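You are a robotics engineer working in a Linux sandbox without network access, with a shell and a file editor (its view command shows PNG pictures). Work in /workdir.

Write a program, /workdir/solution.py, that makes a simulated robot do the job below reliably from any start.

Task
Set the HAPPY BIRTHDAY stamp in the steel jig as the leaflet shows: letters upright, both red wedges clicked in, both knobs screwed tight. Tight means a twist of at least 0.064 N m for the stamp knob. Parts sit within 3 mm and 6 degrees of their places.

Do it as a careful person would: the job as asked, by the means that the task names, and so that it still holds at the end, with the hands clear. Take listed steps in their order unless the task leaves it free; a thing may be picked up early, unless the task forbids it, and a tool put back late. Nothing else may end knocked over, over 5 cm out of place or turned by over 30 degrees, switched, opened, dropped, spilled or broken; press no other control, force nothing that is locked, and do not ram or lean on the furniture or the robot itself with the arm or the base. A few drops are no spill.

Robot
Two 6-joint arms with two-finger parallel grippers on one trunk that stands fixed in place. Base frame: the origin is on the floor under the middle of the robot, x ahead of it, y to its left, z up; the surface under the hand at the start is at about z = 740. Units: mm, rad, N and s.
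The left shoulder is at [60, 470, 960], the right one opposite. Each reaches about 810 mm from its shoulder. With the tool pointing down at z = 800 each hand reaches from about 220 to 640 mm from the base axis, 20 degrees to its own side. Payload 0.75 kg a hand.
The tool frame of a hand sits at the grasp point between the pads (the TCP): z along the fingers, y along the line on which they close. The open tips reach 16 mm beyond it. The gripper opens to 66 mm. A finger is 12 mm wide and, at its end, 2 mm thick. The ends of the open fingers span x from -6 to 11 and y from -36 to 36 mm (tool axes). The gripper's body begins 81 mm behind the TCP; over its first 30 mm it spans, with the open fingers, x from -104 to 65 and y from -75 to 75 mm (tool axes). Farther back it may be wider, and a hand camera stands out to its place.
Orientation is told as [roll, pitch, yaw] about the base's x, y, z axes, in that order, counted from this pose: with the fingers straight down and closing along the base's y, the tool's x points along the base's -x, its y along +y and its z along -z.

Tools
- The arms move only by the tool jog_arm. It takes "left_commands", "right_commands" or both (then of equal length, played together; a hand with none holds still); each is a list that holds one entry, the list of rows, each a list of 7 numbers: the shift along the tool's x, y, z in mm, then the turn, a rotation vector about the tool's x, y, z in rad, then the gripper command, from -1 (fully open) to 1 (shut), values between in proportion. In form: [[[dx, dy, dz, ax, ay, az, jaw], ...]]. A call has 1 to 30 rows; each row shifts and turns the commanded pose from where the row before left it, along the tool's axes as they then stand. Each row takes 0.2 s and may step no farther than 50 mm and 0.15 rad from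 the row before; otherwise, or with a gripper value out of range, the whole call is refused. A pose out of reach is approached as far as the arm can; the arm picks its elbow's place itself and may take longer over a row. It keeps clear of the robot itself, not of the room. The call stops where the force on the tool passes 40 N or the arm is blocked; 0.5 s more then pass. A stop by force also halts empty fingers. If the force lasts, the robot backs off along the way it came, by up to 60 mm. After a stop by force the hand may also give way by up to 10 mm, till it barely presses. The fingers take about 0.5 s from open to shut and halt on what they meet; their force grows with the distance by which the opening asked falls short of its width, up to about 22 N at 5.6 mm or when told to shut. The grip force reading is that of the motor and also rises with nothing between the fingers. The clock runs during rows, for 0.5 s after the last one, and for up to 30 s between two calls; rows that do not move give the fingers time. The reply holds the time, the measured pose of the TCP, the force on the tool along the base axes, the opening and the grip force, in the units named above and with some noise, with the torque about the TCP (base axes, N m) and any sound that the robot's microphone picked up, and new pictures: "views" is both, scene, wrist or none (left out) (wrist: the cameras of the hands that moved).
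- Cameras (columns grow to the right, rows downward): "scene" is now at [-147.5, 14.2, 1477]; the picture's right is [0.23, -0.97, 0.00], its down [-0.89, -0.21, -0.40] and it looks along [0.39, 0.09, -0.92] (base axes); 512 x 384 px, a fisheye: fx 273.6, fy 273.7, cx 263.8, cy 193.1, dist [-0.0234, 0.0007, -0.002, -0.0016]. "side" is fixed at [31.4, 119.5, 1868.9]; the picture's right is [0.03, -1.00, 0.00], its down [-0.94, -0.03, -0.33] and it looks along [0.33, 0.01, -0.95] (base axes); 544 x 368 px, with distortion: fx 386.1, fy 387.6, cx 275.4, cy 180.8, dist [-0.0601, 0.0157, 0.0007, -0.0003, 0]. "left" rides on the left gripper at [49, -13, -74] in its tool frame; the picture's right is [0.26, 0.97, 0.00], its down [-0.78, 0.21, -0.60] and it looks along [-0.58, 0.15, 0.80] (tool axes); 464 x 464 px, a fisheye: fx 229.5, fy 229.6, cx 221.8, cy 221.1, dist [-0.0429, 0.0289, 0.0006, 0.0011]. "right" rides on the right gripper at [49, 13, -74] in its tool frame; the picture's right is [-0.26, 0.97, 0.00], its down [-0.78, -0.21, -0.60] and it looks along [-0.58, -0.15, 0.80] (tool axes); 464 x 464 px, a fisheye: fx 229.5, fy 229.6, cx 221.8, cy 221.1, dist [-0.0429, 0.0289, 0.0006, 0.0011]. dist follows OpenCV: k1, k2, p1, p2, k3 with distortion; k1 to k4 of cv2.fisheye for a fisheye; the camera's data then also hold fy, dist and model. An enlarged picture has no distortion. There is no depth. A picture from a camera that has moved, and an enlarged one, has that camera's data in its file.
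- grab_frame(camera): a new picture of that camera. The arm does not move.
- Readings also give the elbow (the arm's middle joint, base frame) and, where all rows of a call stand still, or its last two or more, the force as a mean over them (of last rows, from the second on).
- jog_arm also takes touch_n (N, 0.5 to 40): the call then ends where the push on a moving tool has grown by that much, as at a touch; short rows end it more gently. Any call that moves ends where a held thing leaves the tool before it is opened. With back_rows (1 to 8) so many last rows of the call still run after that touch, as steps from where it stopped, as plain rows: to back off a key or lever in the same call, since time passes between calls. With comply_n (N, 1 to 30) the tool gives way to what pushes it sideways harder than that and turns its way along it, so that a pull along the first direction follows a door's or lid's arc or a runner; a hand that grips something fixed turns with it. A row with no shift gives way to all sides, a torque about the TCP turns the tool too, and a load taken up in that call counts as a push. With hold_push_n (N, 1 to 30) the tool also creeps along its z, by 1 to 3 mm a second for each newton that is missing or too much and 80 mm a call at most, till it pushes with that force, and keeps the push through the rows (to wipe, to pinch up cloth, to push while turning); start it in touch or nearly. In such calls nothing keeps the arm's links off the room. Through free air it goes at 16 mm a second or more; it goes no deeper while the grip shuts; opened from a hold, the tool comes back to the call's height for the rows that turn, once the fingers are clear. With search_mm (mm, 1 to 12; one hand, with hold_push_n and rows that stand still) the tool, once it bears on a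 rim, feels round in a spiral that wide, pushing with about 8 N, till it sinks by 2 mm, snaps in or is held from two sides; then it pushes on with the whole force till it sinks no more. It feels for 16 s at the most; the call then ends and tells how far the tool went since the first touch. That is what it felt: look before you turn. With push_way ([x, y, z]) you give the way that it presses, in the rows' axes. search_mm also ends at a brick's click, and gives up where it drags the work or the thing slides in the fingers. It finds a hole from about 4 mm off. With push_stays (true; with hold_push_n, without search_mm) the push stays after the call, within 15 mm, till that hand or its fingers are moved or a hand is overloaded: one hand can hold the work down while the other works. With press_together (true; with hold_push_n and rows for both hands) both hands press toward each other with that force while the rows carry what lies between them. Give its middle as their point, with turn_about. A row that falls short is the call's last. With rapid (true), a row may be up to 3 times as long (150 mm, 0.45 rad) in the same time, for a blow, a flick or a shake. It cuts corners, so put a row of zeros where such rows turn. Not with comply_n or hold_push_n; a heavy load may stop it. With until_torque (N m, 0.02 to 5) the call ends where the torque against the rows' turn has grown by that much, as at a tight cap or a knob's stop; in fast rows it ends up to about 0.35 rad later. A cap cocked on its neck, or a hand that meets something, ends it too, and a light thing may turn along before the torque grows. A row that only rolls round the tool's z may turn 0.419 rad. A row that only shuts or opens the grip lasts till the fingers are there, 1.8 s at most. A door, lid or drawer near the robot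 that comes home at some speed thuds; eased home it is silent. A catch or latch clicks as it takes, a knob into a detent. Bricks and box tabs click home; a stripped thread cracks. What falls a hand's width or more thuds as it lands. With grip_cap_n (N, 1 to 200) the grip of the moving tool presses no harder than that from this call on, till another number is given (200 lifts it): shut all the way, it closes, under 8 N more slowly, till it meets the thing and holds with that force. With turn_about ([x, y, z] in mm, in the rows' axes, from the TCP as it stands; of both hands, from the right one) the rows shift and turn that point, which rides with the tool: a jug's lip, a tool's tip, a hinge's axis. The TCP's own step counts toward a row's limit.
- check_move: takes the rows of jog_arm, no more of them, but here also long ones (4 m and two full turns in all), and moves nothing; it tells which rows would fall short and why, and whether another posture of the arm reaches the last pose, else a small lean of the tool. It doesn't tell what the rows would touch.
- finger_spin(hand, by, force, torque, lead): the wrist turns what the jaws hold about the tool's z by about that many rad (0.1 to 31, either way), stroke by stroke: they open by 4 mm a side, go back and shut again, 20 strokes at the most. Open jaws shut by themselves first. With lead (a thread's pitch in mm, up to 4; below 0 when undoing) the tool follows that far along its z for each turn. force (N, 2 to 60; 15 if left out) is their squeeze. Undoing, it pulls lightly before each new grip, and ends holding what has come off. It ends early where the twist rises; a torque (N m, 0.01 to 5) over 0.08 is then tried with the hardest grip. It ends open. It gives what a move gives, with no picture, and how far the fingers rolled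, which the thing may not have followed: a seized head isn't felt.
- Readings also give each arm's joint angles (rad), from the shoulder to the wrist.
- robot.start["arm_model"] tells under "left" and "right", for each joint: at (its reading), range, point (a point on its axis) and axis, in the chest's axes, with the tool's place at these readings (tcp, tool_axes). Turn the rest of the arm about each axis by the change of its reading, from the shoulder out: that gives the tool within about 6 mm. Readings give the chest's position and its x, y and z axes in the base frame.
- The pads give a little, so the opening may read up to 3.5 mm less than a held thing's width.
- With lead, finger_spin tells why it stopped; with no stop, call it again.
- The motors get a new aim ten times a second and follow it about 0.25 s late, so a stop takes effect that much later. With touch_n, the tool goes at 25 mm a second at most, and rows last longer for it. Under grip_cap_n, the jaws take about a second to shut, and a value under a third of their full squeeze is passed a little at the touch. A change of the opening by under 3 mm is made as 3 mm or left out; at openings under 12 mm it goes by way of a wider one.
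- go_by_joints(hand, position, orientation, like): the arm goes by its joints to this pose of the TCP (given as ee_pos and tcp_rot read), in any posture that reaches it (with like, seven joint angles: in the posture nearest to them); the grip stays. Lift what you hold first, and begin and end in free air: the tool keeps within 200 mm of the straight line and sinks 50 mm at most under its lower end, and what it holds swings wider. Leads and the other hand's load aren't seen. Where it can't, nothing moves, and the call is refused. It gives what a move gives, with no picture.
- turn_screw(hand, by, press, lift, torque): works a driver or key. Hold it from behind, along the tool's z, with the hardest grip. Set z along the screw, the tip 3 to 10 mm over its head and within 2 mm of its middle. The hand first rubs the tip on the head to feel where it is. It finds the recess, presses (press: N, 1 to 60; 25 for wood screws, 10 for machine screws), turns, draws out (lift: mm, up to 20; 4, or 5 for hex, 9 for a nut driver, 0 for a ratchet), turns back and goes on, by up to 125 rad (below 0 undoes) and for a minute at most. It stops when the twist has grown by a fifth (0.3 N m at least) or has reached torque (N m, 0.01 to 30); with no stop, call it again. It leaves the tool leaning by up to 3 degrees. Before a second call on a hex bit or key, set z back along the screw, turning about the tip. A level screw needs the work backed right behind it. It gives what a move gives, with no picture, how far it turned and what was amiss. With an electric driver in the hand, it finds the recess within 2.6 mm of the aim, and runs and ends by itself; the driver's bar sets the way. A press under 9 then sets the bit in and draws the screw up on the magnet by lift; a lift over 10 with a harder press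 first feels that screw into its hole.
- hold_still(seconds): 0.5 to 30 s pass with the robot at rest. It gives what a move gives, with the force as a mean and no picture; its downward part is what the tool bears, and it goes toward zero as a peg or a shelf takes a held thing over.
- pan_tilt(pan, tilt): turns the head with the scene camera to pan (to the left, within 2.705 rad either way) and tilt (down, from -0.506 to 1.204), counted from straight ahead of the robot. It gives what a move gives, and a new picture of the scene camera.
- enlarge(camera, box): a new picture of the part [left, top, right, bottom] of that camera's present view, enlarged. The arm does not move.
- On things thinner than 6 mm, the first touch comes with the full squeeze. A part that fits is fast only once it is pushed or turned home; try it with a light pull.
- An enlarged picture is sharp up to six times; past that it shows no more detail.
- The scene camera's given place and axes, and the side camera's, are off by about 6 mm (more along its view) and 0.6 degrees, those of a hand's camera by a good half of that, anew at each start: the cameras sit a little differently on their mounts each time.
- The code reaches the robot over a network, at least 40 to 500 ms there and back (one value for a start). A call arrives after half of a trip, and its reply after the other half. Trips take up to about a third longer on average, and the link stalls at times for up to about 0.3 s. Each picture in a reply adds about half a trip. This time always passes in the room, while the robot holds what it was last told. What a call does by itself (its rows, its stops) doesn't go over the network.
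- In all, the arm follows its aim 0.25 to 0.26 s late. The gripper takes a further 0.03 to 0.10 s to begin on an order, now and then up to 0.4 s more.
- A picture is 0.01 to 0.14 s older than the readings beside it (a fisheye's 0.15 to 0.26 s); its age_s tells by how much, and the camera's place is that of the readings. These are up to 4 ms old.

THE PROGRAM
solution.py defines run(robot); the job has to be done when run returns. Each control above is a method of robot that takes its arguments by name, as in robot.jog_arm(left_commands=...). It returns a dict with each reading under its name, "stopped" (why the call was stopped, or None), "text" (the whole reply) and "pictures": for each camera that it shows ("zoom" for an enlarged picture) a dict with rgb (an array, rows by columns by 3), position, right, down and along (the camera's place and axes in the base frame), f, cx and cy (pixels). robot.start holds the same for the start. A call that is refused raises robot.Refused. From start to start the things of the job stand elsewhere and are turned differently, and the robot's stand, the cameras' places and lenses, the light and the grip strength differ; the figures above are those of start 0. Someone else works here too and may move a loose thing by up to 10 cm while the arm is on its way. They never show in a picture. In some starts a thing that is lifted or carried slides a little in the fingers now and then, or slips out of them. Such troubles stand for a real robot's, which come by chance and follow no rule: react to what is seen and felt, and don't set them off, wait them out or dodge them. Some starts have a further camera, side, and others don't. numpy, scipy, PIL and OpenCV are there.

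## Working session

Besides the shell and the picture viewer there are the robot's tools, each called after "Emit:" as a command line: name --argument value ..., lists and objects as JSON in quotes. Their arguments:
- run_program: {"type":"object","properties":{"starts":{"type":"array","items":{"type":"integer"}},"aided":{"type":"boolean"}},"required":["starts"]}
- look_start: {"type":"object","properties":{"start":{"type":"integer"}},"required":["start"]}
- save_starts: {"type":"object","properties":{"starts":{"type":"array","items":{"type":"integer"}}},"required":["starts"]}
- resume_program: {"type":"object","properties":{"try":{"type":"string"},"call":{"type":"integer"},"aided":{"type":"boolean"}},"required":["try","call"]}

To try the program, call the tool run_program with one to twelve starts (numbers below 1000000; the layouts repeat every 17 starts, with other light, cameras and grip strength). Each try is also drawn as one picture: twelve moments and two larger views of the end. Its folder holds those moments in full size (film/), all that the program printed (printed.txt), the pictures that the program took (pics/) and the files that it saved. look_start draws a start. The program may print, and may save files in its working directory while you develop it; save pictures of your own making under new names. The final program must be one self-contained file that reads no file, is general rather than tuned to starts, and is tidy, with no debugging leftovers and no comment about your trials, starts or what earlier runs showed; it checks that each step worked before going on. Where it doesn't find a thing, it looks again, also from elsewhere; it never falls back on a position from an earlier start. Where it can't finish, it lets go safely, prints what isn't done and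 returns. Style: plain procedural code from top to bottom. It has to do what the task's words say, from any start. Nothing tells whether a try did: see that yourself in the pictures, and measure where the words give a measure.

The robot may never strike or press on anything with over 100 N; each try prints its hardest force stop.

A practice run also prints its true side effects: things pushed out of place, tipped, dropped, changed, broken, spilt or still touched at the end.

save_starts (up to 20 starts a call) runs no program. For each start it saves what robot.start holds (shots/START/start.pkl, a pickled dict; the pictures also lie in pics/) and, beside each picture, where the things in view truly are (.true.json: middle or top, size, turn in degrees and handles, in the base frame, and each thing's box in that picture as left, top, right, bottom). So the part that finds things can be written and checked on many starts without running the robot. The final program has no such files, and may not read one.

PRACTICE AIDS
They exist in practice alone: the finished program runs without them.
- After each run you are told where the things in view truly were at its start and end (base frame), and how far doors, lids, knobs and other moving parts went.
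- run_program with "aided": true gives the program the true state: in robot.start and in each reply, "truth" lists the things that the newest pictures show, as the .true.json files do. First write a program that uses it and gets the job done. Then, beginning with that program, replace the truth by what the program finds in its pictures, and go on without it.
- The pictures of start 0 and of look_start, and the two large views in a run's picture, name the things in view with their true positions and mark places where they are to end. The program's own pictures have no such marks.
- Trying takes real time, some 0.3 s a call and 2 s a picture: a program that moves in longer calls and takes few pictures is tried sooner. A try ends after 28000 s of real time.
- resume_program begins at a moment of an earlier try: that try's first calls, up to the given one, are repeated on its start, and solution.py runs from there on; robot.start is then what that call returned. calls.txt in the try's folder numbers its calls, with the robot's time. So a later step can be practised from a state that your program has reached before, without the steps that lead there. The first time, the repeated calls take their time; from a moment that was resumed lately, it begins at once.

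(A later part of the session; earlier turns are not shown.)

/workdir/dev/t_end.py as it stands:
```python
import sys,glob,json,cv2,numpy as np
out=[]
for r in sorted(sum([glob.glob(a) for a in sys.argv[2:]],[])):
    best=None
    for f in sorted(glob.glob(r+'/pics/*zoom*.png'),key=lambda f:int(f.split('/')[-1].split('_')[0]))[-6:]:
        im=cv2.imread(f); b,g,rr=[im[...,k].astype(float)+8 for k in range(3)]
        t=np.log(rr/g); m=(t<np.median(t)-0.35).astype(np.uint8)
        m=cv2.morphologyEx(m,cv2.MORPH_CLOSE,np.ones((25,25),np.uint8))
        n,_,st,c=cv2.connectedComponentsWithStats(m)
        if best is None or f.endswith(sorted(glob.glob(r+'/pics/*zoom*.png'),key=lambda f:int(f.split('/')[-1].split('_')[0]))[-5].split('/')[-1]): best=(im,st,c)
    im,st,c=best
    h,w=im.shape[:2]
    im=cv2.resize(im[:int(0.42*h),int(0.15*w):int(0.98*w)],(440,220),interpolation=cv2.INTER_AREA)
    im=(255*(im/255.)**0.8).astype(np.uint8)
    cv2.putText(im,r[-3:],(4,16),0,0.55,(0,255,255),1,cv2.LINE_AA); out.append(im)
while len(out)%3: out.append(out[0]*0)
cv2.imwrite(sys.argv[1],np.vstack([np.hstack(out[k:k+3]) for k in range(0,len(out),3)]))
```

Emit:
run_program --starts '[255,256,257,258,259,260,261,262,263,264,265,266]'

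```text
start 255: the program ran to its end; ended at 2828 s after 1154 calls; force stops 0; side effects: none; picture: runs/047_start255/film.png
truly, at the start (base frame, mm): stamp frame middle [587.0, -183.0, 754.0], turned -84.0 degrees; flower stamp middle [552.0, 87.0, 758.0], turned 15.0 degrees; letter h stamp middle [320.0, -451.0, 758.0], turned -106.0 degrees; letter a stamp middle [310.0, -364.0, 758.0], turned -36.0 degrees; letter p stamp middle [341.0, -79.0, 758.0], turned -2.0 degrees; letter p stamp middle [457.0, 260.0, 758.0], turned -176.0 degrees; letter y stamp middle [511.0, 238.0, 758.0], turned -146.0 degrees; flower stamp middle [476.0, -264.0, 758.0], turned 123.0 degrees; letter b stamp middle [419.0, -237.0, 758.0], turned 132.0 degrees; letter i stamp middle [612.0, 127.0, 758.0], turned 81.0 degrees; letter r stamp middle [651.0, 182.0, 758.0], turned -177.0 degrees; letter t stamp middle [404.0, 212.0, 758.0], turned 139.0 degrees; letter h stamp middle [390.0, 154.0, 758.0], turned -175.0 degrees; letter d stamp middle [642.0, 353.0, 758.0], turned 180.0 degrees; letter a stamp middle [535.0, -1.0, 758.0], turned -170.0 degrees; letter y stamp middle [608.0, 50.0, 758.0], turned 114.0 degrees
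truly, at the end (base frame, mm): stamp frame middle [452.0, -33.0, 762.0], turned -90.0 degrees; flower stamp middle [473.0, -79.0, 766.0], turned 90.0 degrees; letter h stamp middle [473.0, 6.0, 766.0], turned -90.0 degrees; letter a stamp middle [473.0, -10.0, 766.0], turned -90.0 degrees; letter p stamp middle [473.0, -27.0, 766.0], turned -90.0 degrees; letter p stamp middle [473.0, -43.0, 766.0], turned -90.0 degrees; letter y stamp middle [473.0, -59.0, 766.0], turned -90.0 degrees; flower stamp middle [473.0, 26.0, 766.0], turned -90.0 degrees; letter b stamp middle [431.0, 30.0, 766.0], turned -90.0 degrees; letter i stamp middle [431.0, 14.0, 766.0], turned -90.0 degrees; letter r stamp middle [431.0, -2.0, 766.0], turned -90.0 degrees; letter t stamp middle [431.0, -18.0, 766.0], turned -90.0 degrees; letter h stamp middle [431.0, -34.0, 766.0], turned -90.0 degrees; letter d stamp middle [431.0, -50.0, 766.0], turned -90.0 degrees; letter a stamp middle [431.0, -66.0, 766.0], turned -90.0 degrees; letter y stamp middle [431.0, -82.0, 766.0], turned -90.0 degrees
Trouble in setting H in *HAPPY*: the stamp is not as it was seen.
The stamp is set: both wedges have clicked in, and the knobs have taken 0.14 and 0.10 N m.

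start 256: the program ran to its end; ended at 2566 s after 1159 calls; force stops 0; side effects: none; picture: runs/047_start256/film.png
truly, at the start (base frame, mm): stamp frame middle [708.0, -394.0, 754.0], turned 169.0 degrees; flower stamp middle [557.0, 21.0, 758.0], turned -134.0 degrees; letter h stamp middle [318.0, 57.0, 758.0], turned 23.0 degrees; letter a stamp middle [534.0, -59.0, 758.0], turned 4.0 degrees; letter p stamp middle [565.0, 69.0, 758.0], turned 3.0 degrees; letter p stamp middle [384.0, 74.0, 758.0], turned -133.0 degrees; letter y stamp middle [615.0, 307.0, 758.0], turned 155.0 degrees; flower stamp middle [337.0, -359.0, 758.0], turned 55.0 degrees; letter b stamp middle [610.0, -201.0, 758.0], turned -135.0 degrees; letter i stamp middle [337.0, 172.0, 758.0], turned -41.0 degrees; letter r stamp middle [388.0, 255.0, 758.0], turned 89.0 degrees; letter t stamp middle [428.0, 288.0, 758.0], turned 75.0 degrees; letter h stamp middle [344.0, 428.0, 758.0], turned 141.0 degrees; letter d stamp middle [585.0, 363.0, 758.0], turned 112.0 degrees; letter a stamp middle [514.0, 131.0, 758.0], turned -34.0 degrees; letter y stamp middle [520.0, 87.0, 758.0], turned -153.0 degrees
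truly, at the end (base frame, mm): stamp frame middle [452.0, -33.0, 762.0], turned -90.0 degrees; flower stamp middle [473.0, -78.0, 766.0], turned -90.0 degrees; letter h stamp middle [473.0, 6.0, 766.0], turned -90.0 degrees; letter a stamp middle [431.0, -66.0, 766.0], turned -90.0 degrees; letter p stamp middle [473.0, -42.0, 766.0], turned -90.0 degrees; letter p stamp middle [473.0, -26.0, 766.0], turned -90.0 degrees; letter y stamp middle [431.0, -82.0, 766.0], turned -90.0 degrees; flower stamp middle [473.0, 26.0, 766.0], turned -90.0 degrees; letter b stamp middle [431.0, 30.0, 766.0], turned -90.0 degrees; letter i stamp middle [431.0, 14.0, 766.0], turned -90.0 degrees; letter r stamp middle [431.0, -2.0, 766.0], turned -90.0 degrees; letter t stamp middle [431.0, -18.0, 766.0], turned -90.0 degrees; letter h stamp middle [431.0, -34.0, 766.0], turned -90.0 degrees; letter d stamp middle [431.0, -50.0, 766.0], turned -90.0 degrees; letter a stamp middle [473.0, -10.0, 766.0], turned -90.0 degrees; letter y stamp middle [473.0, -58.0, 766.0], turned -90.0 degrees
Trouble in setting H in BIRTHDAY: the stamp is not seen in its place.
The stamp is set: both wedges have clicked in, and the knobs have taken 0.16 and 0.17 N m.

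start 257: the program ran to its end; ended at 1188 s after 388 calls; force stops 0; side effects: none; picture: runs/047_start257/film.png
truly, at the start (base frame, mm): stamp frame middle [286.0, -66.0, 754.0], turned 89.0 degrees; flower stamp middle [552.0, 401.0, 758.0], turned -178.0 degrees; letter h stamp middle [474.0, -254.0, 758.0], turned -151.0 degrees; letter a stamp middle [514.0, -206.0, 758.0], turned 161.0 degrees; letter p stamp middle [316.0, 138.0, 758.0], turned 150.0 degrees; letter p stamp middle [575.0, 259.0, 758.0], turned 165.0 degrees; letter y stamp middle [520.0, 6.0, 758.0], turned 162.0 degrees; flower stamp middle [369.0, -324.0, 758.0], turned 67.0 degrees; letter b stamp middle [423.0, -319.0, 758.0], turned -124.0 degrees; letter i stamp middle [630.0, 250.0, 758.0], turned -159.0 degrees; letter r stamp middle [438.0, 289.0, 758.0], turned -3.0 degrees; letter t stamp middle [346.0, 278.0, 758.0], turned 30.0 degrees; letter h stamp middle [552.0, -98.0, 758.0], turned 143.0 degrees; letter d stamp middle [618.0, 113.0, 758.0], turned -124.0 degrees; letter a stamp middle [498.0, -412.0, 758.0], turned -137.0 degrees; letter y stamp middle [571.0, 99.0, 758.0], turned 54.0 degrees
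truly, at the end (base frame, mm): stamp frame middle [286.0, -66.0, 754.0], turned 89.0 degrees; flower stamp middle [552.0, 401.0, 758.0], turned -178.0 degrees; letter h stamp middle [474.0, -254.0, 758.0], turned -151.0 degrees; letter a stamp middle [514.0, -206.0, 758.0], turned 161.0 degrees; letter p stamp middle [316.0, 138.0, 758.0], turned 150.0 degrees; letter p stamp middle [575.0, 259.0, 758.0], turned 165.0 degrees; letter y stamp middle [520.0, 6.0, 758.0], turned 162.0 degrees; flower stamp middle [369.0, -324.0, 758.0], turned 67.0 degrees; letter b stamp middle [423.0, -319.0, 758.0], turned -124.0 degrees; letter i stamp middle [630.0, 250.0, 758.0], turned -159.0 degrees; letter r stamp middle [438.0, 289.0, 758.0], turned -3.0 degrees; letter t stamp middle [346.0, 278.0, 758.0], turned 30.0 degrees; letter h stamp middle [552.0, -98.0, 758.0], turned 143.0 degrees; letter d stamp middle [618.0, 113.0, 758.0], turned -124.0 degrees; letter a stamp middle [498.0, -412.0, 758.0], turned -137.0 degrees; letter y stamp middle [571.0, 99.0, 758.0], turned 54.0 degrees
Trouble in getting the parts within reach: no frame is found.
Trouble in getting the parts within reach: no frame is found.
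Trouble in getting the parts within reach: no frame is found.
Trouble in getting the parts within reach: no frame is found.
Trouble in getting the parts within reach: no frame is found.
Trouble in getting the parts within reach: no frame is found.
Trouble in getting the parts within reach: no frame is found.
Trouble in getting the parts within reach: no frame is found.
Not done: getting the parts within reach; putting the frame into the jig; setting * in *HAPPY*; setting H in *HAPPY*; setting A in *HAPPY*; setting P in *HAPPY*; setting P in *HAPPY*; setting Y in *HAPPY*; setting * in *HAPPY*; setting B in BIRTHDAY; setting I in BIRTHDAY; setting R in BIRTHDAY; setting T in BIRTHDAY; setting H in BIRTHDAY; setting D in BIRTHDAY; setting A in BIRTHDAY; setting Y in BIRTHDAY; clicking the wedge in after *HAPPY*; clicking the wedge in after BIRTHDAY; screwing the left knob tight; screwing the right knob tight; leaving the spare stamps as they were; checking the rows.

start 258: the program ran to its end; ended at 2440 s after 1111 calls; force stops 0; side effects: none; picture: runs/047_start258/film.png
truly, at the start (base frame, mm): stamp frame middle [616.0, -330.0, 754.0], turned -98.0 degrees; flower stamp middle [652.0, 257.0, 758.0], turned 88.0 degrees; letter h stamp middle [289.0, -391.0, 758.0], turned 62.0 degrees; letter a stamp middle [517.0, -53.0, 758.0], turned 14.0 degrees; letter p stamp middle [613.0, 357.0, 758.0], turned -153.0 degrees; letter p stamp middle [714.0, 210.0, 758.0], turned -100.0 degrees; letter y stamp middle [394.0, 368.0, 758.0], turned -47.0 degrees; flower stamp middle [557.0, -108.0, 758.0], turned 162.0 degrees; letter b stamp middle [469.0, -447.0, 758.0], turned 154.0 degrees; letter i stamp middle [360.0, 102.0, 758.0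], turned 81.0 degrees; letter r stamp middle [241.0, 188.0, 758.0], turned 118.0 degrees; letter t stamp middle [420.0, 196.0, 758.0], turned -26.0 degrees; letter h stamp middle [388.0, 11.0, 758.0], turned -173.0 degrees; letter d stamp middle [277.0, 55.0, 758.0], turned -139.0 degrees; letter a stamp middle [574.0, 57.0, 758.0], turned 129.0 degrees; letter y stamp middle [517.0, 109.0, 758.0], turned -132.0 degrees
truly, at the end (base frame, mm): stamp frame middle [452.0, -33.0, 762.0], turned -90.0 degrees; flower stamp middle [473.0, -78.0, 766.0], turned 90.0 degrees; letter h stamp middle [431.0, -34.0, 766.0], turned -90.0 degrees; letter a stamp middle [473.0, -10.0, 766.0], turned -90.0 degrees; letter p stamp middle [473.0, -26.0, 766.0], turned -90.0 degrees; letter p stamp middle [473.0, -42.0, 766.0], turned -90.0 degrees; letter y stamp middle [473.0, -58.0, 766.0], turned -90.0 degrees; flower stamp middle [473.0, 26.0, 766.0], turned -90.0 degrees; letter b stamp middle [431.0, 30.0, 766.0], turned -90.0 degrees; letter i stamp middle [431.0, 14.0, 766.0], turned -90.0 degrees; letter r stamp middle [431.0, -2.0, 766.0], turned -90.0 degrees; letter t stamp middle [431.0, -18.0, 766.0], turned -90.0 degrees; letter h stamp middle [473.0, 6.0, 766.0], turned -90.0 degrees; letter d stamp middle [431.0, -50.0, 766.0], turned -90.0 degrees; letter a stamp middle [431.0, -66.0, 766.0], turned -90.0 degrees; letter y stamp middle [431.0, -82.0, 766.0], turned -90.0 degrees
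The stamp is set: both wedges have clicked in, and the knobs have taken 0.21 and 0.19 N m.

start 259: the program ran to its end; ended at 2422 s after 1142 calls; force stops 0; side effects: none; picture: runs/047_start259/film.png
truly, at the start (base frame, mm): stamp frame middle [566.0, -490.0, 754.0], turned 3.0 degrees; flower stamp middle [299.0, -2.0, 758.0], turned -117.0 degrees; letter h stamp middle [485.0, -260.0, 758.0], turned 138.0 degrees; letter a stamp middle [494.0, -395.0, 758.0], turned -164.0 degrees; letter p stamp middle [404.0, 86.0, 758.0], turned -72.0 degrees; letter p stamp middle [319.0, -47.0, 758.0], turned -61.0 degrees; letter y stamp middle [347.0, -102.0, 758.0], turned 170.0 degrees; flower stamp middle [549.0, -185.0, 758.0], turned 95.0 degrees; letter b stamp middle [427.0, -276.0, 758.0], turned 22.0 degrees; letter i stamp middle [552.0, -132.0, 758.0], turned -8.0 degrees; letter r stamp middle [430.0, 296.0, 758.0], turned 70.0 degrees; letter t stamp middle [584.0, 75.0, 758.0], turned -55.0 degrees; letter h stamp middle [539.0, 316.0, 758.0], turned -86.0 degrees; letter d stamp middle [511.0, 356.0, 758.0], turned 12.0 degrees; letter a stamp middle [389.0, -217.0, 758.0], turned 116.0 degrees; letter y stamp middle [398.0, 213.0, 758.0], turned 48.0 degrees
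truly, at the end (base frame, mm): stamp frame middle [452.0, -83.0, 762.0], turned -90.0 degrees; flower stamp middle [473.0, -24.0, 766.0], turned -90.0 degrees; letter h stamp middle [473.0, -44.0, 766.0], turned -90.0 degrees; letter a stamp middle [431.0, -116.0, 766.0], turned -90.0 degrees; letter p stamp middle [473.0, -92.0, 766.0], turned -90.0 degrees; letter p stamp middle [473.0, -76.0, 766.0], turned -90.0 degrees; letter y stamp middle [473.0, -108.0, 766.0], turned -90.0 degrees; flower stamp middle [473.0, -128.0, 766.0], turned 90.0 degrees; letter b stamp middle [431.0, -20.0, 766.0], turned -91.0 degrees; letter i stamp middle [431.0, -36.0, 766.0], turned -90.0 degrees; letter r stamp middle [431.0, -52.0, 766.0], turned -90.0 degrees; letter t stamp middle [431.0, -68.0, 766.0], turned -90.0 degrees; letter h stamp middle [431.0, -84.0, 766.0], turned -90.0 degrees; letter d stamp middle [431.0, -100.0, 766.0], turned -90.0 degrees; letter a stamp middle [473.0, -60.0, 766.0], turned -90.0 degrees; letter y stamp middle [431.0, -132.0, 766.0], turned -90.0 degrees
The stamp is set: both wedges have clicked in, and the knobs have taken 0.12 and 0.10 N m.

start 260: the program ran to its end; ended at 3105 s after 1253 calls; force stops 0; side effects: none; picture: runs/047_start260/film.png
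truly, at the start (base frame, mm): stamp frame middle [543.0, -333.0, 754.0], turned -118.0 degrees; flower stamp middle [453.0, 225.0, 758.0], turned 113.0 degrees; letter h stamp middle [567.0, 10.0, 758.0], turned 48.0 degrees; letter a stamp middle [411.0, -345.0, 758.0], turned 89.0 degrees; letter p stamp middle [353.0, 381.0, 758.0], turned 8.0 degrees; letter p stamp middle [450.0, 374.0, 758.0], turned -108.0 degrees; letter y stamp middle [630.0, -44.0, 758.0], turned -3.0 degrees; flower stamp middle [322.0, -82.0, 758.0], turned 170.0 degrees; letter b stamp middle [392.0, -415.0, 758.0], turned -100.0 degrees; letter i stamp middle [358.0, -19.0, 758.0], turned 156.0 degrees; letter r stamp middle [526.0, 66.0, 758.0], turned 141.0 degrees; letter t stamp middle [564.0, 260.0, 758.0], turned -61.0 degrees; letter h stamp middle [620.0, 285.0, 758.0], turned -166.0 degrees; letter d stamp middle [351.0, 44.0, 758.0], turned 93.0 degrees; letter a stamp middle [565.0, -175.0, 758.0], turned 19.0 degrees; letter y stamp middle [631.0, 221.0, 758.0], turned 25.0 degrees
truly, at the end (base frame, mm): stamp frame middle [452.0, -33.0, 762.0], turned -90.0 degrees; flower stamp middle [473.0, -78.0, 766.0], turned 90.0 degrees; letter h stamp middle [431.0, -34.0, 766.0], turned -90.0 degrees; letter a stamp middle [473.0, -10.0, 766.0], turned -90.0 degrees; letter p stamp middle [473.0, -42.0, 766.0], turned -90.0 degrees; letter p stamp middle [473.0, -26.0, 766.0], turned -90.0 degrees; letter y stamp middle [431.0, -82.0, 766.0], turned -90.0 degrees; flower stamp middle [473.0, 26.0, 766.0], turned -90.0 degrees; letter b stamp middle [431.0, 30.0, 766.0], turned -90.0 degrees; letter i stamp middle [431.0, 14.0, 766.0], turned -90.0 degrees; letter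 r stamp middle [431.0, -2.0, 766.0], turned -90.0 degrees; letter t stamp middle [431.0, -18.0, 766.0], turned -90.0 degrees; letter h stamp middle [473.0, 6.0, 766.0], turned -90.0 degrees; letter d stamp middle [431.0, -50.0, 766.0], turned -90.0 degrees; letter a stamp middle [431.0, -66.0, 766.0], turned -90.0 degrees; letter y stamp middle [473.0, -58.0, 766.0], turned -90.0 degrees
The stamp is set: both wedges have clicked in, and the knobs have taken 0.14 and 0.12 N m.

start 261: the program ran to its end; ended at 2510 s after 1124 calls; force stops 0; side effects: none; picture: runs/047_start261/film.png
truly, at the start (base frame, mm): stamp frame middle [574.0, -348.0, 754.0], turned -42.0 degrees; flower stamp middle [267.0, -90.0, 758.0], turned 105.0 degrees; letter h stamp middle [550.0, -139.0, 758.0], turned 7.0 degrees; letter a stamp middle [353.0, 59.0, 758.0], turned -10.0 degrees; letter p stamp middle [624.0, 280.0, 758.0], turned 105.0 degrees; letter p stamp middle [575.0, 215.0, 758.0], turned -54.0 degrees; letter y stamp middle [425.0, 401.0, 758.0], turned 54.0 degrees; flower stamp middle [321.0, -206.0, 758.0], turned -123.0 degrees; letter b stamp middle [404.0, -460.0, 758.0], turned -50.0 degrees; letter i stamp middle [268.0, 200.0, 758.0], turned -103.0 degrees; letter r stamp middle [424.0, 106.0, 758.0], turned 106.0 degrees; letter t stamp middle [519.0, 93.0, 758.0], turned -135.0 degrees; letter h stamp middle [561.0, 26.0, 758.0], turned -134.0 degrees; letter d stamp middle [341.0, 190.0, 758.0], turned 150.0 degrees; letter a stamp middle [376.0, -10.0, 758.0], turned 71.0 degrees; letter y stamp middle [609.0, -27.0, 758.0], turned 80.0 degrees
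truly, at the end (base frame, mm): stamp frame middle [452.0, -33.0, 762.0], turned -90.0 degrees; flower stamp middle [473.0, 26.0, 766.0], turned 90.0 degrees; letter h stamp middle [431.0, -34.0, 766.0], turned -90.0 degrees; letter a stamp middle [473.0, -10.0, 766.0], turned -90.0 degrees; letter p stamp middle [473.0, -42.0, 766.0], turned -90.0 degrees; letter p stamp middle [473.0, -26.0, 766.0], turned -90.0 degrees; letter y stamp middle [473.0, -58.0, 766.0], turned -90.0 degrees; flower stamp middle [473.0, -78.0, 766.0], turned -90.0 degrees; letter b stamp middle [431.0, 30.0, 766.0], turned -90.0 degrees; letter i stamp middle [431.0, 14.0, 766.0], turned -90.0 degrees; letter r stamp middle [431.0, -2.0, 766.0], turned -90.0 degrees; letter t stamp middle [431.0, -18.0, 766.0], turned -90.0 degrees; letter h stamp middle [473.0, 6.0, 766.0], turned -90.0 degrees; letter d stamp middle [431.0, -50.0, 766.0], turned -90.0 degrees; letter a stamp middle [431.0, -66.0, 766.0], turned -90.0 degrees; letter y stamp middle [431.0, -82.0, 766.0], turned -90.0 degrees
The stamp is set: both wedges have clicked in, and the knobs have taken 0.21 and 0.16 N m.

start 262: the program ran to its end; ended at 2560 s after 1239 calls; force stops 0; side effects: none; picture: runs/047_start262/film.png
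truly, at the start (base frame, mm): stamp frame middle [615.0, -313.0, 754.0], turned -80.0 degrees; flower stamp middle [491.0, 277.0, 758.0], turned -102.0 degrees; letter h stamp middle [397.0, -423.0, 758.0], turned 137.0 degrees; letter a stamp middle [416.0, -333.0, 758.0], turned 161.0 degrees; letter p stamp middle [351.0, 17.0, 758.0], turned 141.0 degrees; letter p stamp middle [577.0, 239.0, 758.0], turned -8.0 degrees; letter y stamp middle [590.0, 193.0, 758.0], turned 80.0 degrees; flower stamp middle [513.0, -383.0, 758.0], turned 104.0 degrees; letter b stamp middle [470.0, -339.0, 758.0], turned 110.0 degrees; letter i stamp middle [472.0, 330.0, 758.0], turned 115.0 degrees; letter r stamp middle [463.0, 213.0, 758.0], turned 57.0 degrees; letter t stamp middle [364.0, -74.0, 758.0], turned -88.0 degrees; letter h stamp middle [577.0, 16.0, 758.0], turned -140.0 degrees; letter d stamp middle [641.0, -22.0, 758.0], turned 132.0 degrees; letter a stamp middle [650.0, -85.0, 758.0], turned 7.0 degrees; letter y stamp middle [431.0, 110.0, 758.0], turned 98.0 degrees
truly, at the end (base frame, mm): stamp frame middle [502.0, -33.0, 762.0], turned -90.0 degrees; flower stamp middle [523.0, -78.0, 766.0], turned -90.0 degrees; letter h stamp middle [481.0, -34.0, 766.0], turned -90.0 degrees; letter a stamp middle [523.0, -10.0, 766.0], turned -90.0 degrees; letter p stamp middle [523.0, -26.0, 766.0], turned -90.0 degrees; letter p stamp middle [523.0, -42.0, 766.0], turned -90.0 degrees; letter y stamp middle [482.0, -82.0, 766.0], turned -90.0 degrees; flower stamp middle [523.0, 26.0, 766.0], turned -90.0 degrees; letter b stamp middle [481.0, 30.0, 766.0], turned -90.0 degrees; letter i stamp middle [481.0, 14.0, 766.0], turned -90.0 degrees; letter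 r stamp middle [481.0, -2.0, 766.0], turned -90.0 degrees; letter t stamp middle [481.0, -18.0, 766.0], turned -90.0 degrees; letter h stamp middle [523.0, 6.0, 766.0], turned -90.0 degrees; letter d stamp middle [481.0, -50.0, 766.0], turned -90.0 degrees; letter a stamp middle [481.0, -66.0, 766.0], turned -90.0 degrees; letter y stamp middle [523.0, -58.0, 766.0], turned -90.0 degrees
The stamp is set: both wedges have clicked in, and the knobs have taken 0.14 and 0.21 N m.

start 263: the program ran to its end; ended at 3002 s after 1158 calls; force stops 0; side effects: none; picture: runs/047_start263/film.png
truly, at the start (base frame, mm): stamp frame middle [738.0, -458.0, 754.0], turned -19.0 degrees; flower stamp middle [412.0, 47.0, 758.0], turned -71.0 degrees; letter h stamp middle [424.0, -336.0, 758.0], turned 29.0 degrees; letter a stamp middle [632.0, -257.0, 758.0], turned 14.0 degrees; letter p stamp middle [380.0, 331.0, 758.0], turned 19.0 degrees; letter p stamp middle [625.0, 264.0, 758.0], turned -1.0 degrees; letter y stamp middle [465.0, 157.0, 758.0], turned -93.0 degrees; flower stamp middle [524.0, -206.0, 758.0], turned -25.0 degrees; letter b stamp middle [564.0, 5.0, 758.0], turned 90.0 degrees; letter i stamp middle [280.0, -7.0, 758.0], turned 146.0 degrees; letter r stamp middle [565.0, 80.0, 758.0], turned 179.0 degrees; letter t stamp middle [461.0, 262.0, 758.0], turned -137.0 degrees; letter h stamp middle [630.0, -137.0, 758.0], turned -9.0 degrees; letter d stamp middle [518.0, 126.0, 758.0], turned -30.0 degrees; letter a stamp middle [337.0, -78.0, 758.0], turned 13.0 degrees; letter y stamp middle [279.0, 124.0, 758.0], turned -83.0 degrees
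truly, at the end (base frame, mm): stamp frame middle [452.0, -133.0, 762.0], turned -90.0 degrees; flower stamp middle [473.0, -178.0, 766.0], turned -90.0 degrees; letter h stamp middle [473.0, -94.0, 766.0], turned -90.0 degrees; letter a stamp middle [431.0, -166.0, 766.0], turned -90.0 degrees; letter p stamp middle [473.0, -142.0, 766.0], turned -90.0 degrees; letter p stamp middle [473.0, -126.0, 766.0], turned -90.0 degrees; letter y stamp middle [431.0, -182.0, 766.0], turned -90.0 degrees; flower stamp middle [473.0, -74.0, 766.0], turned 90.0 degrees; letter b stamp middle [431.0, -70.0, 766.0], turned -90.0 degrees; letter i stamp middle [431.0, -86.0, 766.0], turned -90.0 degrees; letter r stamp middle [431.0, -102.0, 766.0], turned -90.0 degrees; letter t stamp middle [431.0, -118.0, 766.0], turned -90.0 degrees; letter h stamp middle [431.0, -134.0, 766.0], turned -90.0 degrees; letter d stamp middle [431.0, -150.0, 766.0], turned -90.0 degrees; letter a stamp middle [473.0, -110.0, 766.0], turned -90.0 degrees; letter y stamp middle [473.0, -158.0, 766.0], turned -90.0 degrees
Trouble in screwing the right knob tight: the knob is not as it was seen.
The stamp is set: both wedges have clicked in, and the knobs have taken 0.24 and 0.16 N m.

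start 264: the program ran to its end; ended at 2846 s after 1315 calls; force stops 0; side effects: none; picture: runs/047_start264/film.png
truly, at the start (base frame, mm): stamp frame middle [630.0, -318.0, 754.0], turned -86.0 degrees; flower stamp middle [653.0, 30.0, 758.0], turned -113.0 degrees; letter h stamp middle [362.0, -306.0, 758.0], turned 66.0 degrees; letter a stamp middle [741.0, -389.0, 758.0], turned -27.0 degrees; letter p stamp middle [412.0, 42.0, 758.0], turned -111.0 degrees; letter p stamp middle [523.0, 417.0, 758.0], turned 38.0 degrees; letter y stamp middle [456.0, 404.0, 758.0], turned -94.0 degrees; flower stamp middle [542.0, -309.0, 758.0], turned 45.0 degrees; letter b stamp middle [590.0, 32.0, 758.0], turned 102.0 degrees; letter i stamp middle [273.0, 342.0, 758.0], turned -104.0 degrees; letter r stamp middle [346.0, 239.0, 758.0], turned 178.0 degrees; letter t stamp middle [545.0, 312.0, 758.0], turned 87.0 degrees; letter h stamp middle [592.0, 206.0, 758.0], turned -155.0 degrees; letter d stamp middle [758.0, 275.0, 758.0], turned 171.0 degrees; letter a stamp middle [393.0, -383.0, 758.0], turned 105.0 degrees; letter y stamp middle [391.0, 92.0, 758.0], turned -59.0 degrees
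truly, at the end (base frame, mm): stamp frame middle [502.0, -33.0, 762.0], turned -90.0 degrees; flower stamp middle [523.0, -78.0, 766.0], turned -90.0 degrees; letter h stamp middle [524.0, 6.0, 766.0], turned -90.0 degrees; letter a stamp middle [481.0, -66.0, 766.0], turned -90.0 degrees; letter p stamp middle [523.0, -26.0, 766.0], turned -90.0 degrees; letter p stamp middle [523.0, -42.0, 766.0], turned -90.0 degrees; letter y stamp middle [523.0, -58.0, 766.0], turned -90.0 degrees; flower stamp middle [523.0, 26.0, 766.0], turned 90.0 degrees; letter b stamp middle [481.0, 30.0, 766.0], turned -90.0 degrees; letter r stamp middle [482.0, -2.0, 766.0], turned -90.0 degrees; letter t stamp middle [481.0, -18.0, 766.0], turned -90.0 degrees; letter h stamp middle [481.0, -34.0, 766.0], turned -90.0 degrees; letter d stamp middle [481.0, -50.0, 766.0], turned -90.0 degrees; letter a stamp middle [523.0, -10.0, 766.0], turned -90.0 degrees; letter y stamp middle [481.0, -82.0, 766.0], turned -90.0 degrees; locking wedge middle [481.0, -97.0, 767.0], turned -90.0 degrees
The stamp is set: both wedges have clicked in, and the knobs have taken 0.10 and 0.20 N m.

start 265: the program ran to its end; ended at 2749 s after 1261 calls; force stops 0; side effects: none; picture: runs/047_start265/film.png
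truly, at the start (base frame, mm): stamp frame middle [573.0, -237.0, 754.0], turned -90.0 degrees; flower stamp middle [266.0, 183.0, 758.0], turned -179.0 degrees; letter h stamp middle [382.0, -35.0, 758.0], turned 119.0 degrees; letter a stamp middle [546.0, -405.0, 758.0], turned 134.0 degrees; letter p stamp middle [621.0, 151.0, 758.0], turned -122.0 degrees; letter p stamp middle [599.0, 293.0, 758.0], turned -178.0 degrees; letter y stamp middle [374.0, 72.0, 758.0], turned 36.0 degrees; flower stamp middle [523.0, 36.0, 758.0], turned -70.0 degrees; letter b stamp middle [253.0, -274.0, 758.0], turned 177.0 degrees; letter i stamp middle [571.0, 123.0, 758.0], turned 8.0 degrees; letter r stamp middle [556.0, 353.0, 758.0], turned -80.0 degrees; letter t stamp middle [612.0, 349.0, 758.0], turned -16.0 degrees; letter h stamp middle [588.0, -90.0, 758.0], turned 101.0 degrees; letter d stamp middle [329.0, 148.0, 758.0], turned -35.0 degrees; letter a stamp middle [374.0, -403.0, 758.0], turned 19.0 degrees; letter y stamp middle [472.0, -212.0, 758.0], turned 118.0 degrees
truly, at the end (base frame, mm): stamp frame middle [452.0, -33.0, 762.0], turned -90.0 degrees; flower stamp middle [473.0, 26.0, 766.0], turned -90.0 degrees; letter h stamp middle [473.0, 6.0, 766.0], turned -90.0 degrees; letter a stamp middle [473.0, -10.0, 766.0], turned -90.0 degrees; letter p stamp middle [473.0, -42.0, 766.0], turned -90.0 degrees; letter p stamp middle [473.0, -26.0, 766.0], turned -90.0 degrees; letter y stamp middle [431.0, -82.0, 766.0], turned -90.0 degrees; flower stamp middle [473.0, -78.0, 766.0], turned -90.0 degrees; letter b stamp middle [431.0, 30.0, 766.0], turned -90.0 degrees; letter i stamp middle [431.0, 14.0, 766.0], turned -90.0 degrees; letter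 r stamp middle [431.0, -2.0, 766.0], turned -90.0 degrees; letter t stamp middle [431.0, -18.0, 766.0], turned -90.0 degrees; letter h stamp middle [431.0, -34.0, 766.0], turned -90.0 degrees; letter d stamp middle [431.0, -50.0, 766.0], turned -90.0 degrees; letter a stamp middle [431.0, -66.0, 766.0], turned -90.0 degrees; letter y stamp middle [473.0, -58.0, 766.0], turned -90.0 degrees
The stamp is set: both wedges have clicked in, and the knobs have taken 0.24 and 0.19 N m.

start 266: the program ran to its end; ended at 2722 s after 1259 calls; force stops 0; side effects: none; picture: runs/047_start266/film.png
truly, at the start (base frame, mm): stamp frame middle [688.0, -412.0, 754.0], turned 34.0 degrees; flower stamp middle [605.0, -51.0, 758.0], turned 96.0 degrees; letter h stamp middle [428.0, -342.0, 758.0], turned -165.0 degrees; letter a stamp middle [496.0, -429.0, 758.0], turned 76.0 degrees; letter p stamp middle [578.0, 218.0, 758.0], turned -76.0 degrees; letter p stamp middle [409.0, -114.0, 758.0], turned 36.0 degrees; letter y stamp middle [569.0, -3.0, 758.0], turned 156.0 degrees; flower stamp middle [656.0, -270.0, 758.0], turned 85.0 degrees; letter b stamp middle [421.0, -394.0, 758.0], turned -125.0 degrees; letter i stamp middle [356.0, 7.0, 758.0], turned -23.0 degrees; letter r stamp middle [541.0, 355.0, 758.0], turned 137.0 degrees; letter t stamp middle [347.0, 198.0, 758.0], turned 60.0 degrees; letter h stamp middle [647.0, 110.0, 758.0], turned 127.0 degrees; letter d stamp middle [623.0, -10.0, 758.0], turned -142.0 degrees; letter a stamp middle [622.0, -161.0, 758.0], turned -29.0 degrees; letter y stamp middle [621.0, 280.0, 758.0], turned 40.0 degrees
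truly, at the end (base frame, mm): stamp frame middle [502.0, -82.0, 762.0], turned -90.0 degrees; flower stamp middle [523.0, -128.0, 766.0], turned -90.0 degrees; letter h stamp middle [523.0, -44.0, 766.0], turned -90.0 degrees; letter a stamp middle [523.0, -60.0, 766.0], turned -90.0 degrees; letter p stamp middle [523.0, -92.0, 766.0], turned -90.0 degrees; letter p stamp middle [523.0, -76.0, 766.0], turned -90.0 degrees; letter y stamp middle [523.0, -108.0, 766.0], turned -90.0 degrees; flower stamp middle [523.0, -24.0, 766.0], turned 90.0 degrees; letter b stamp middle [481.0, -20.0, 766.0], turned -90.0 degrees; letter i stamp middle [481.0, -36.0, 766.0], turned -90.0 degrees; letter r stamp middle [481.0, -52.0, 766.0], turned -90.0 degrees; letter t stamp middle [481.0, -68.0, 766.0], turned -90.0 degrees; letter h stamp middle [481.0, -84.0, 766.0], turned -90.0 degrees; letter d stamp middle [481.0, -100.0, 766.0], turned -90.0 degrees; letter a stamp middle [481.0, -116.0, 766.0], turned -90.0 degrees; letter y stamp middle [481.0, -132.0, 766.0], turned -90.0 degrees
The stamp is set: both wedges have clicked in, and the knobs have taken 0.10 and 0.09 N m.
```

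```bash
cd /workdir && python3 dev/t_end.py /tmp/end.png 'runs/047*' ; ls runs/047_start257/pics | head -80; wc -l src/p*.py; ls dev
```

```text
000_left.json
000_left.png
000_right.json
000_right.png
000_scene.json
000_scene.png
000_side.json
000_side.png
001_scene.json
001_scene.png
007_scene.json
007_scene.png
008_zoom.json
008_zoom.png
009_zoom.json
009_zoom.png
010_zoom.json
010_zoom.png
011_zoom.json
011_zoom.png
012_zoom.json
012_zoom.png
013_zoom.json
013_zoom.png
018_left.json
018_left.png
022_left.json
022_left.png
026_left.json
026_left.png
029_left.json
029_left.png
031_left.json
031_left.png
034_left.json
034_left.png
036_left.json
036_left.png
039_left.json
039_left.png
042_left.json
042_left.png
048_left.json
048_left.png
051_left.json
051_left.png
055_left.json
055_left.png
060_right.json
060_right.png
063_right.json
063_right.png
065_right.json
065_right.png
069_right.json
069_right.png
073_right.json
073_right.png
077_right.json
077_right.png
082_right.json
082_right.png
084_right.json
084_right.png
087_right.json
087_right.png
090_right.json
090_right.png
094_right.json
094_right.png
096_right.json
096_right.png
100_scene.json
100_scene.png
101_zoom.json
101_zoom.png
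102_zoom.json
102_zoom.png
103_zoom.json
103_zoom.png
  155 src/p1_geometry.py
  147 src/p2_models.py
  106 src/p3_fit.py
   86 src/p4_letters.py
  196 src/p5_survey.py
  141 src/p6_arms.py
  113 src/p7_clearance.py
  180 src/p8_calibration.py
  144 src/p9_plan.py
  268 src/pa_skills.py
  182 src/pb_search.py
  290 src/pc_steps.py
   62 src/pz_main.py
 2070 total
base.py
build.sh
calib_data.py
calib_fit.py
ed.py
explore1.py
explore2.py
explore3.py
explore4.py
explore5.py
explore6.py
explore7.py
fingerfit.pkl
fingers.pkl
glyph.py
heads.py
hook.py
hook2.py
hv.py
lay.py
layouts.pkl
lib.py
m_finger.py
m_frame.py
m_rest.py
m_wedge.py
meas.py
mont.py
pl.sh
plot.py
reach.pkl
res.sh
rig.py
sum.sh
t_aim.py
t_b2.py
t_bias.py
t_block.py
t_cal.py
t_cal2.py
t_cal3.py
t_cal4.py
t_cal5.py
t_cal6.py
t_cal7.py
t_cal8.py
t_cal9.py
t_ease.py
t_elbow.py
t_end.py
t_entry.py
t_fing.py
t_flip.py
t_h117.py
t_hold.py
t_inframe.py
t_j.py
t_jig.py
t_last.py
t_leaf.py
t_leaf2.py
t_leaf3.py
t_leaf4.py
t_lift.py
t_log.py
t_misread.py
t_moved.py
t_moves.py
t_pad.py
t_plan.py
t_pose.py
t_reach.py
t_reach2.py
t_reach3.py
t_rows.py
t_seat.py
t_settle.py
t_shares.py
t_stiff.py
t_stroke.py
t_survey.py
t_touch.py
t_touch2.py
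t_twist.py
t_w151.py
touch.pkl
unused.py
v1.py
v10.py
v11.py
v12.py
v13.py
v2.py
v3.py
v4.py
v5.py
v6.py
v7.py
v8.py
v9.py
views.pkl
views_cal.pkl
x_knob1.py
x_knob2.py
x_knob3.py
x_knob4.py
x_knob5.py
x_lifted.py
```

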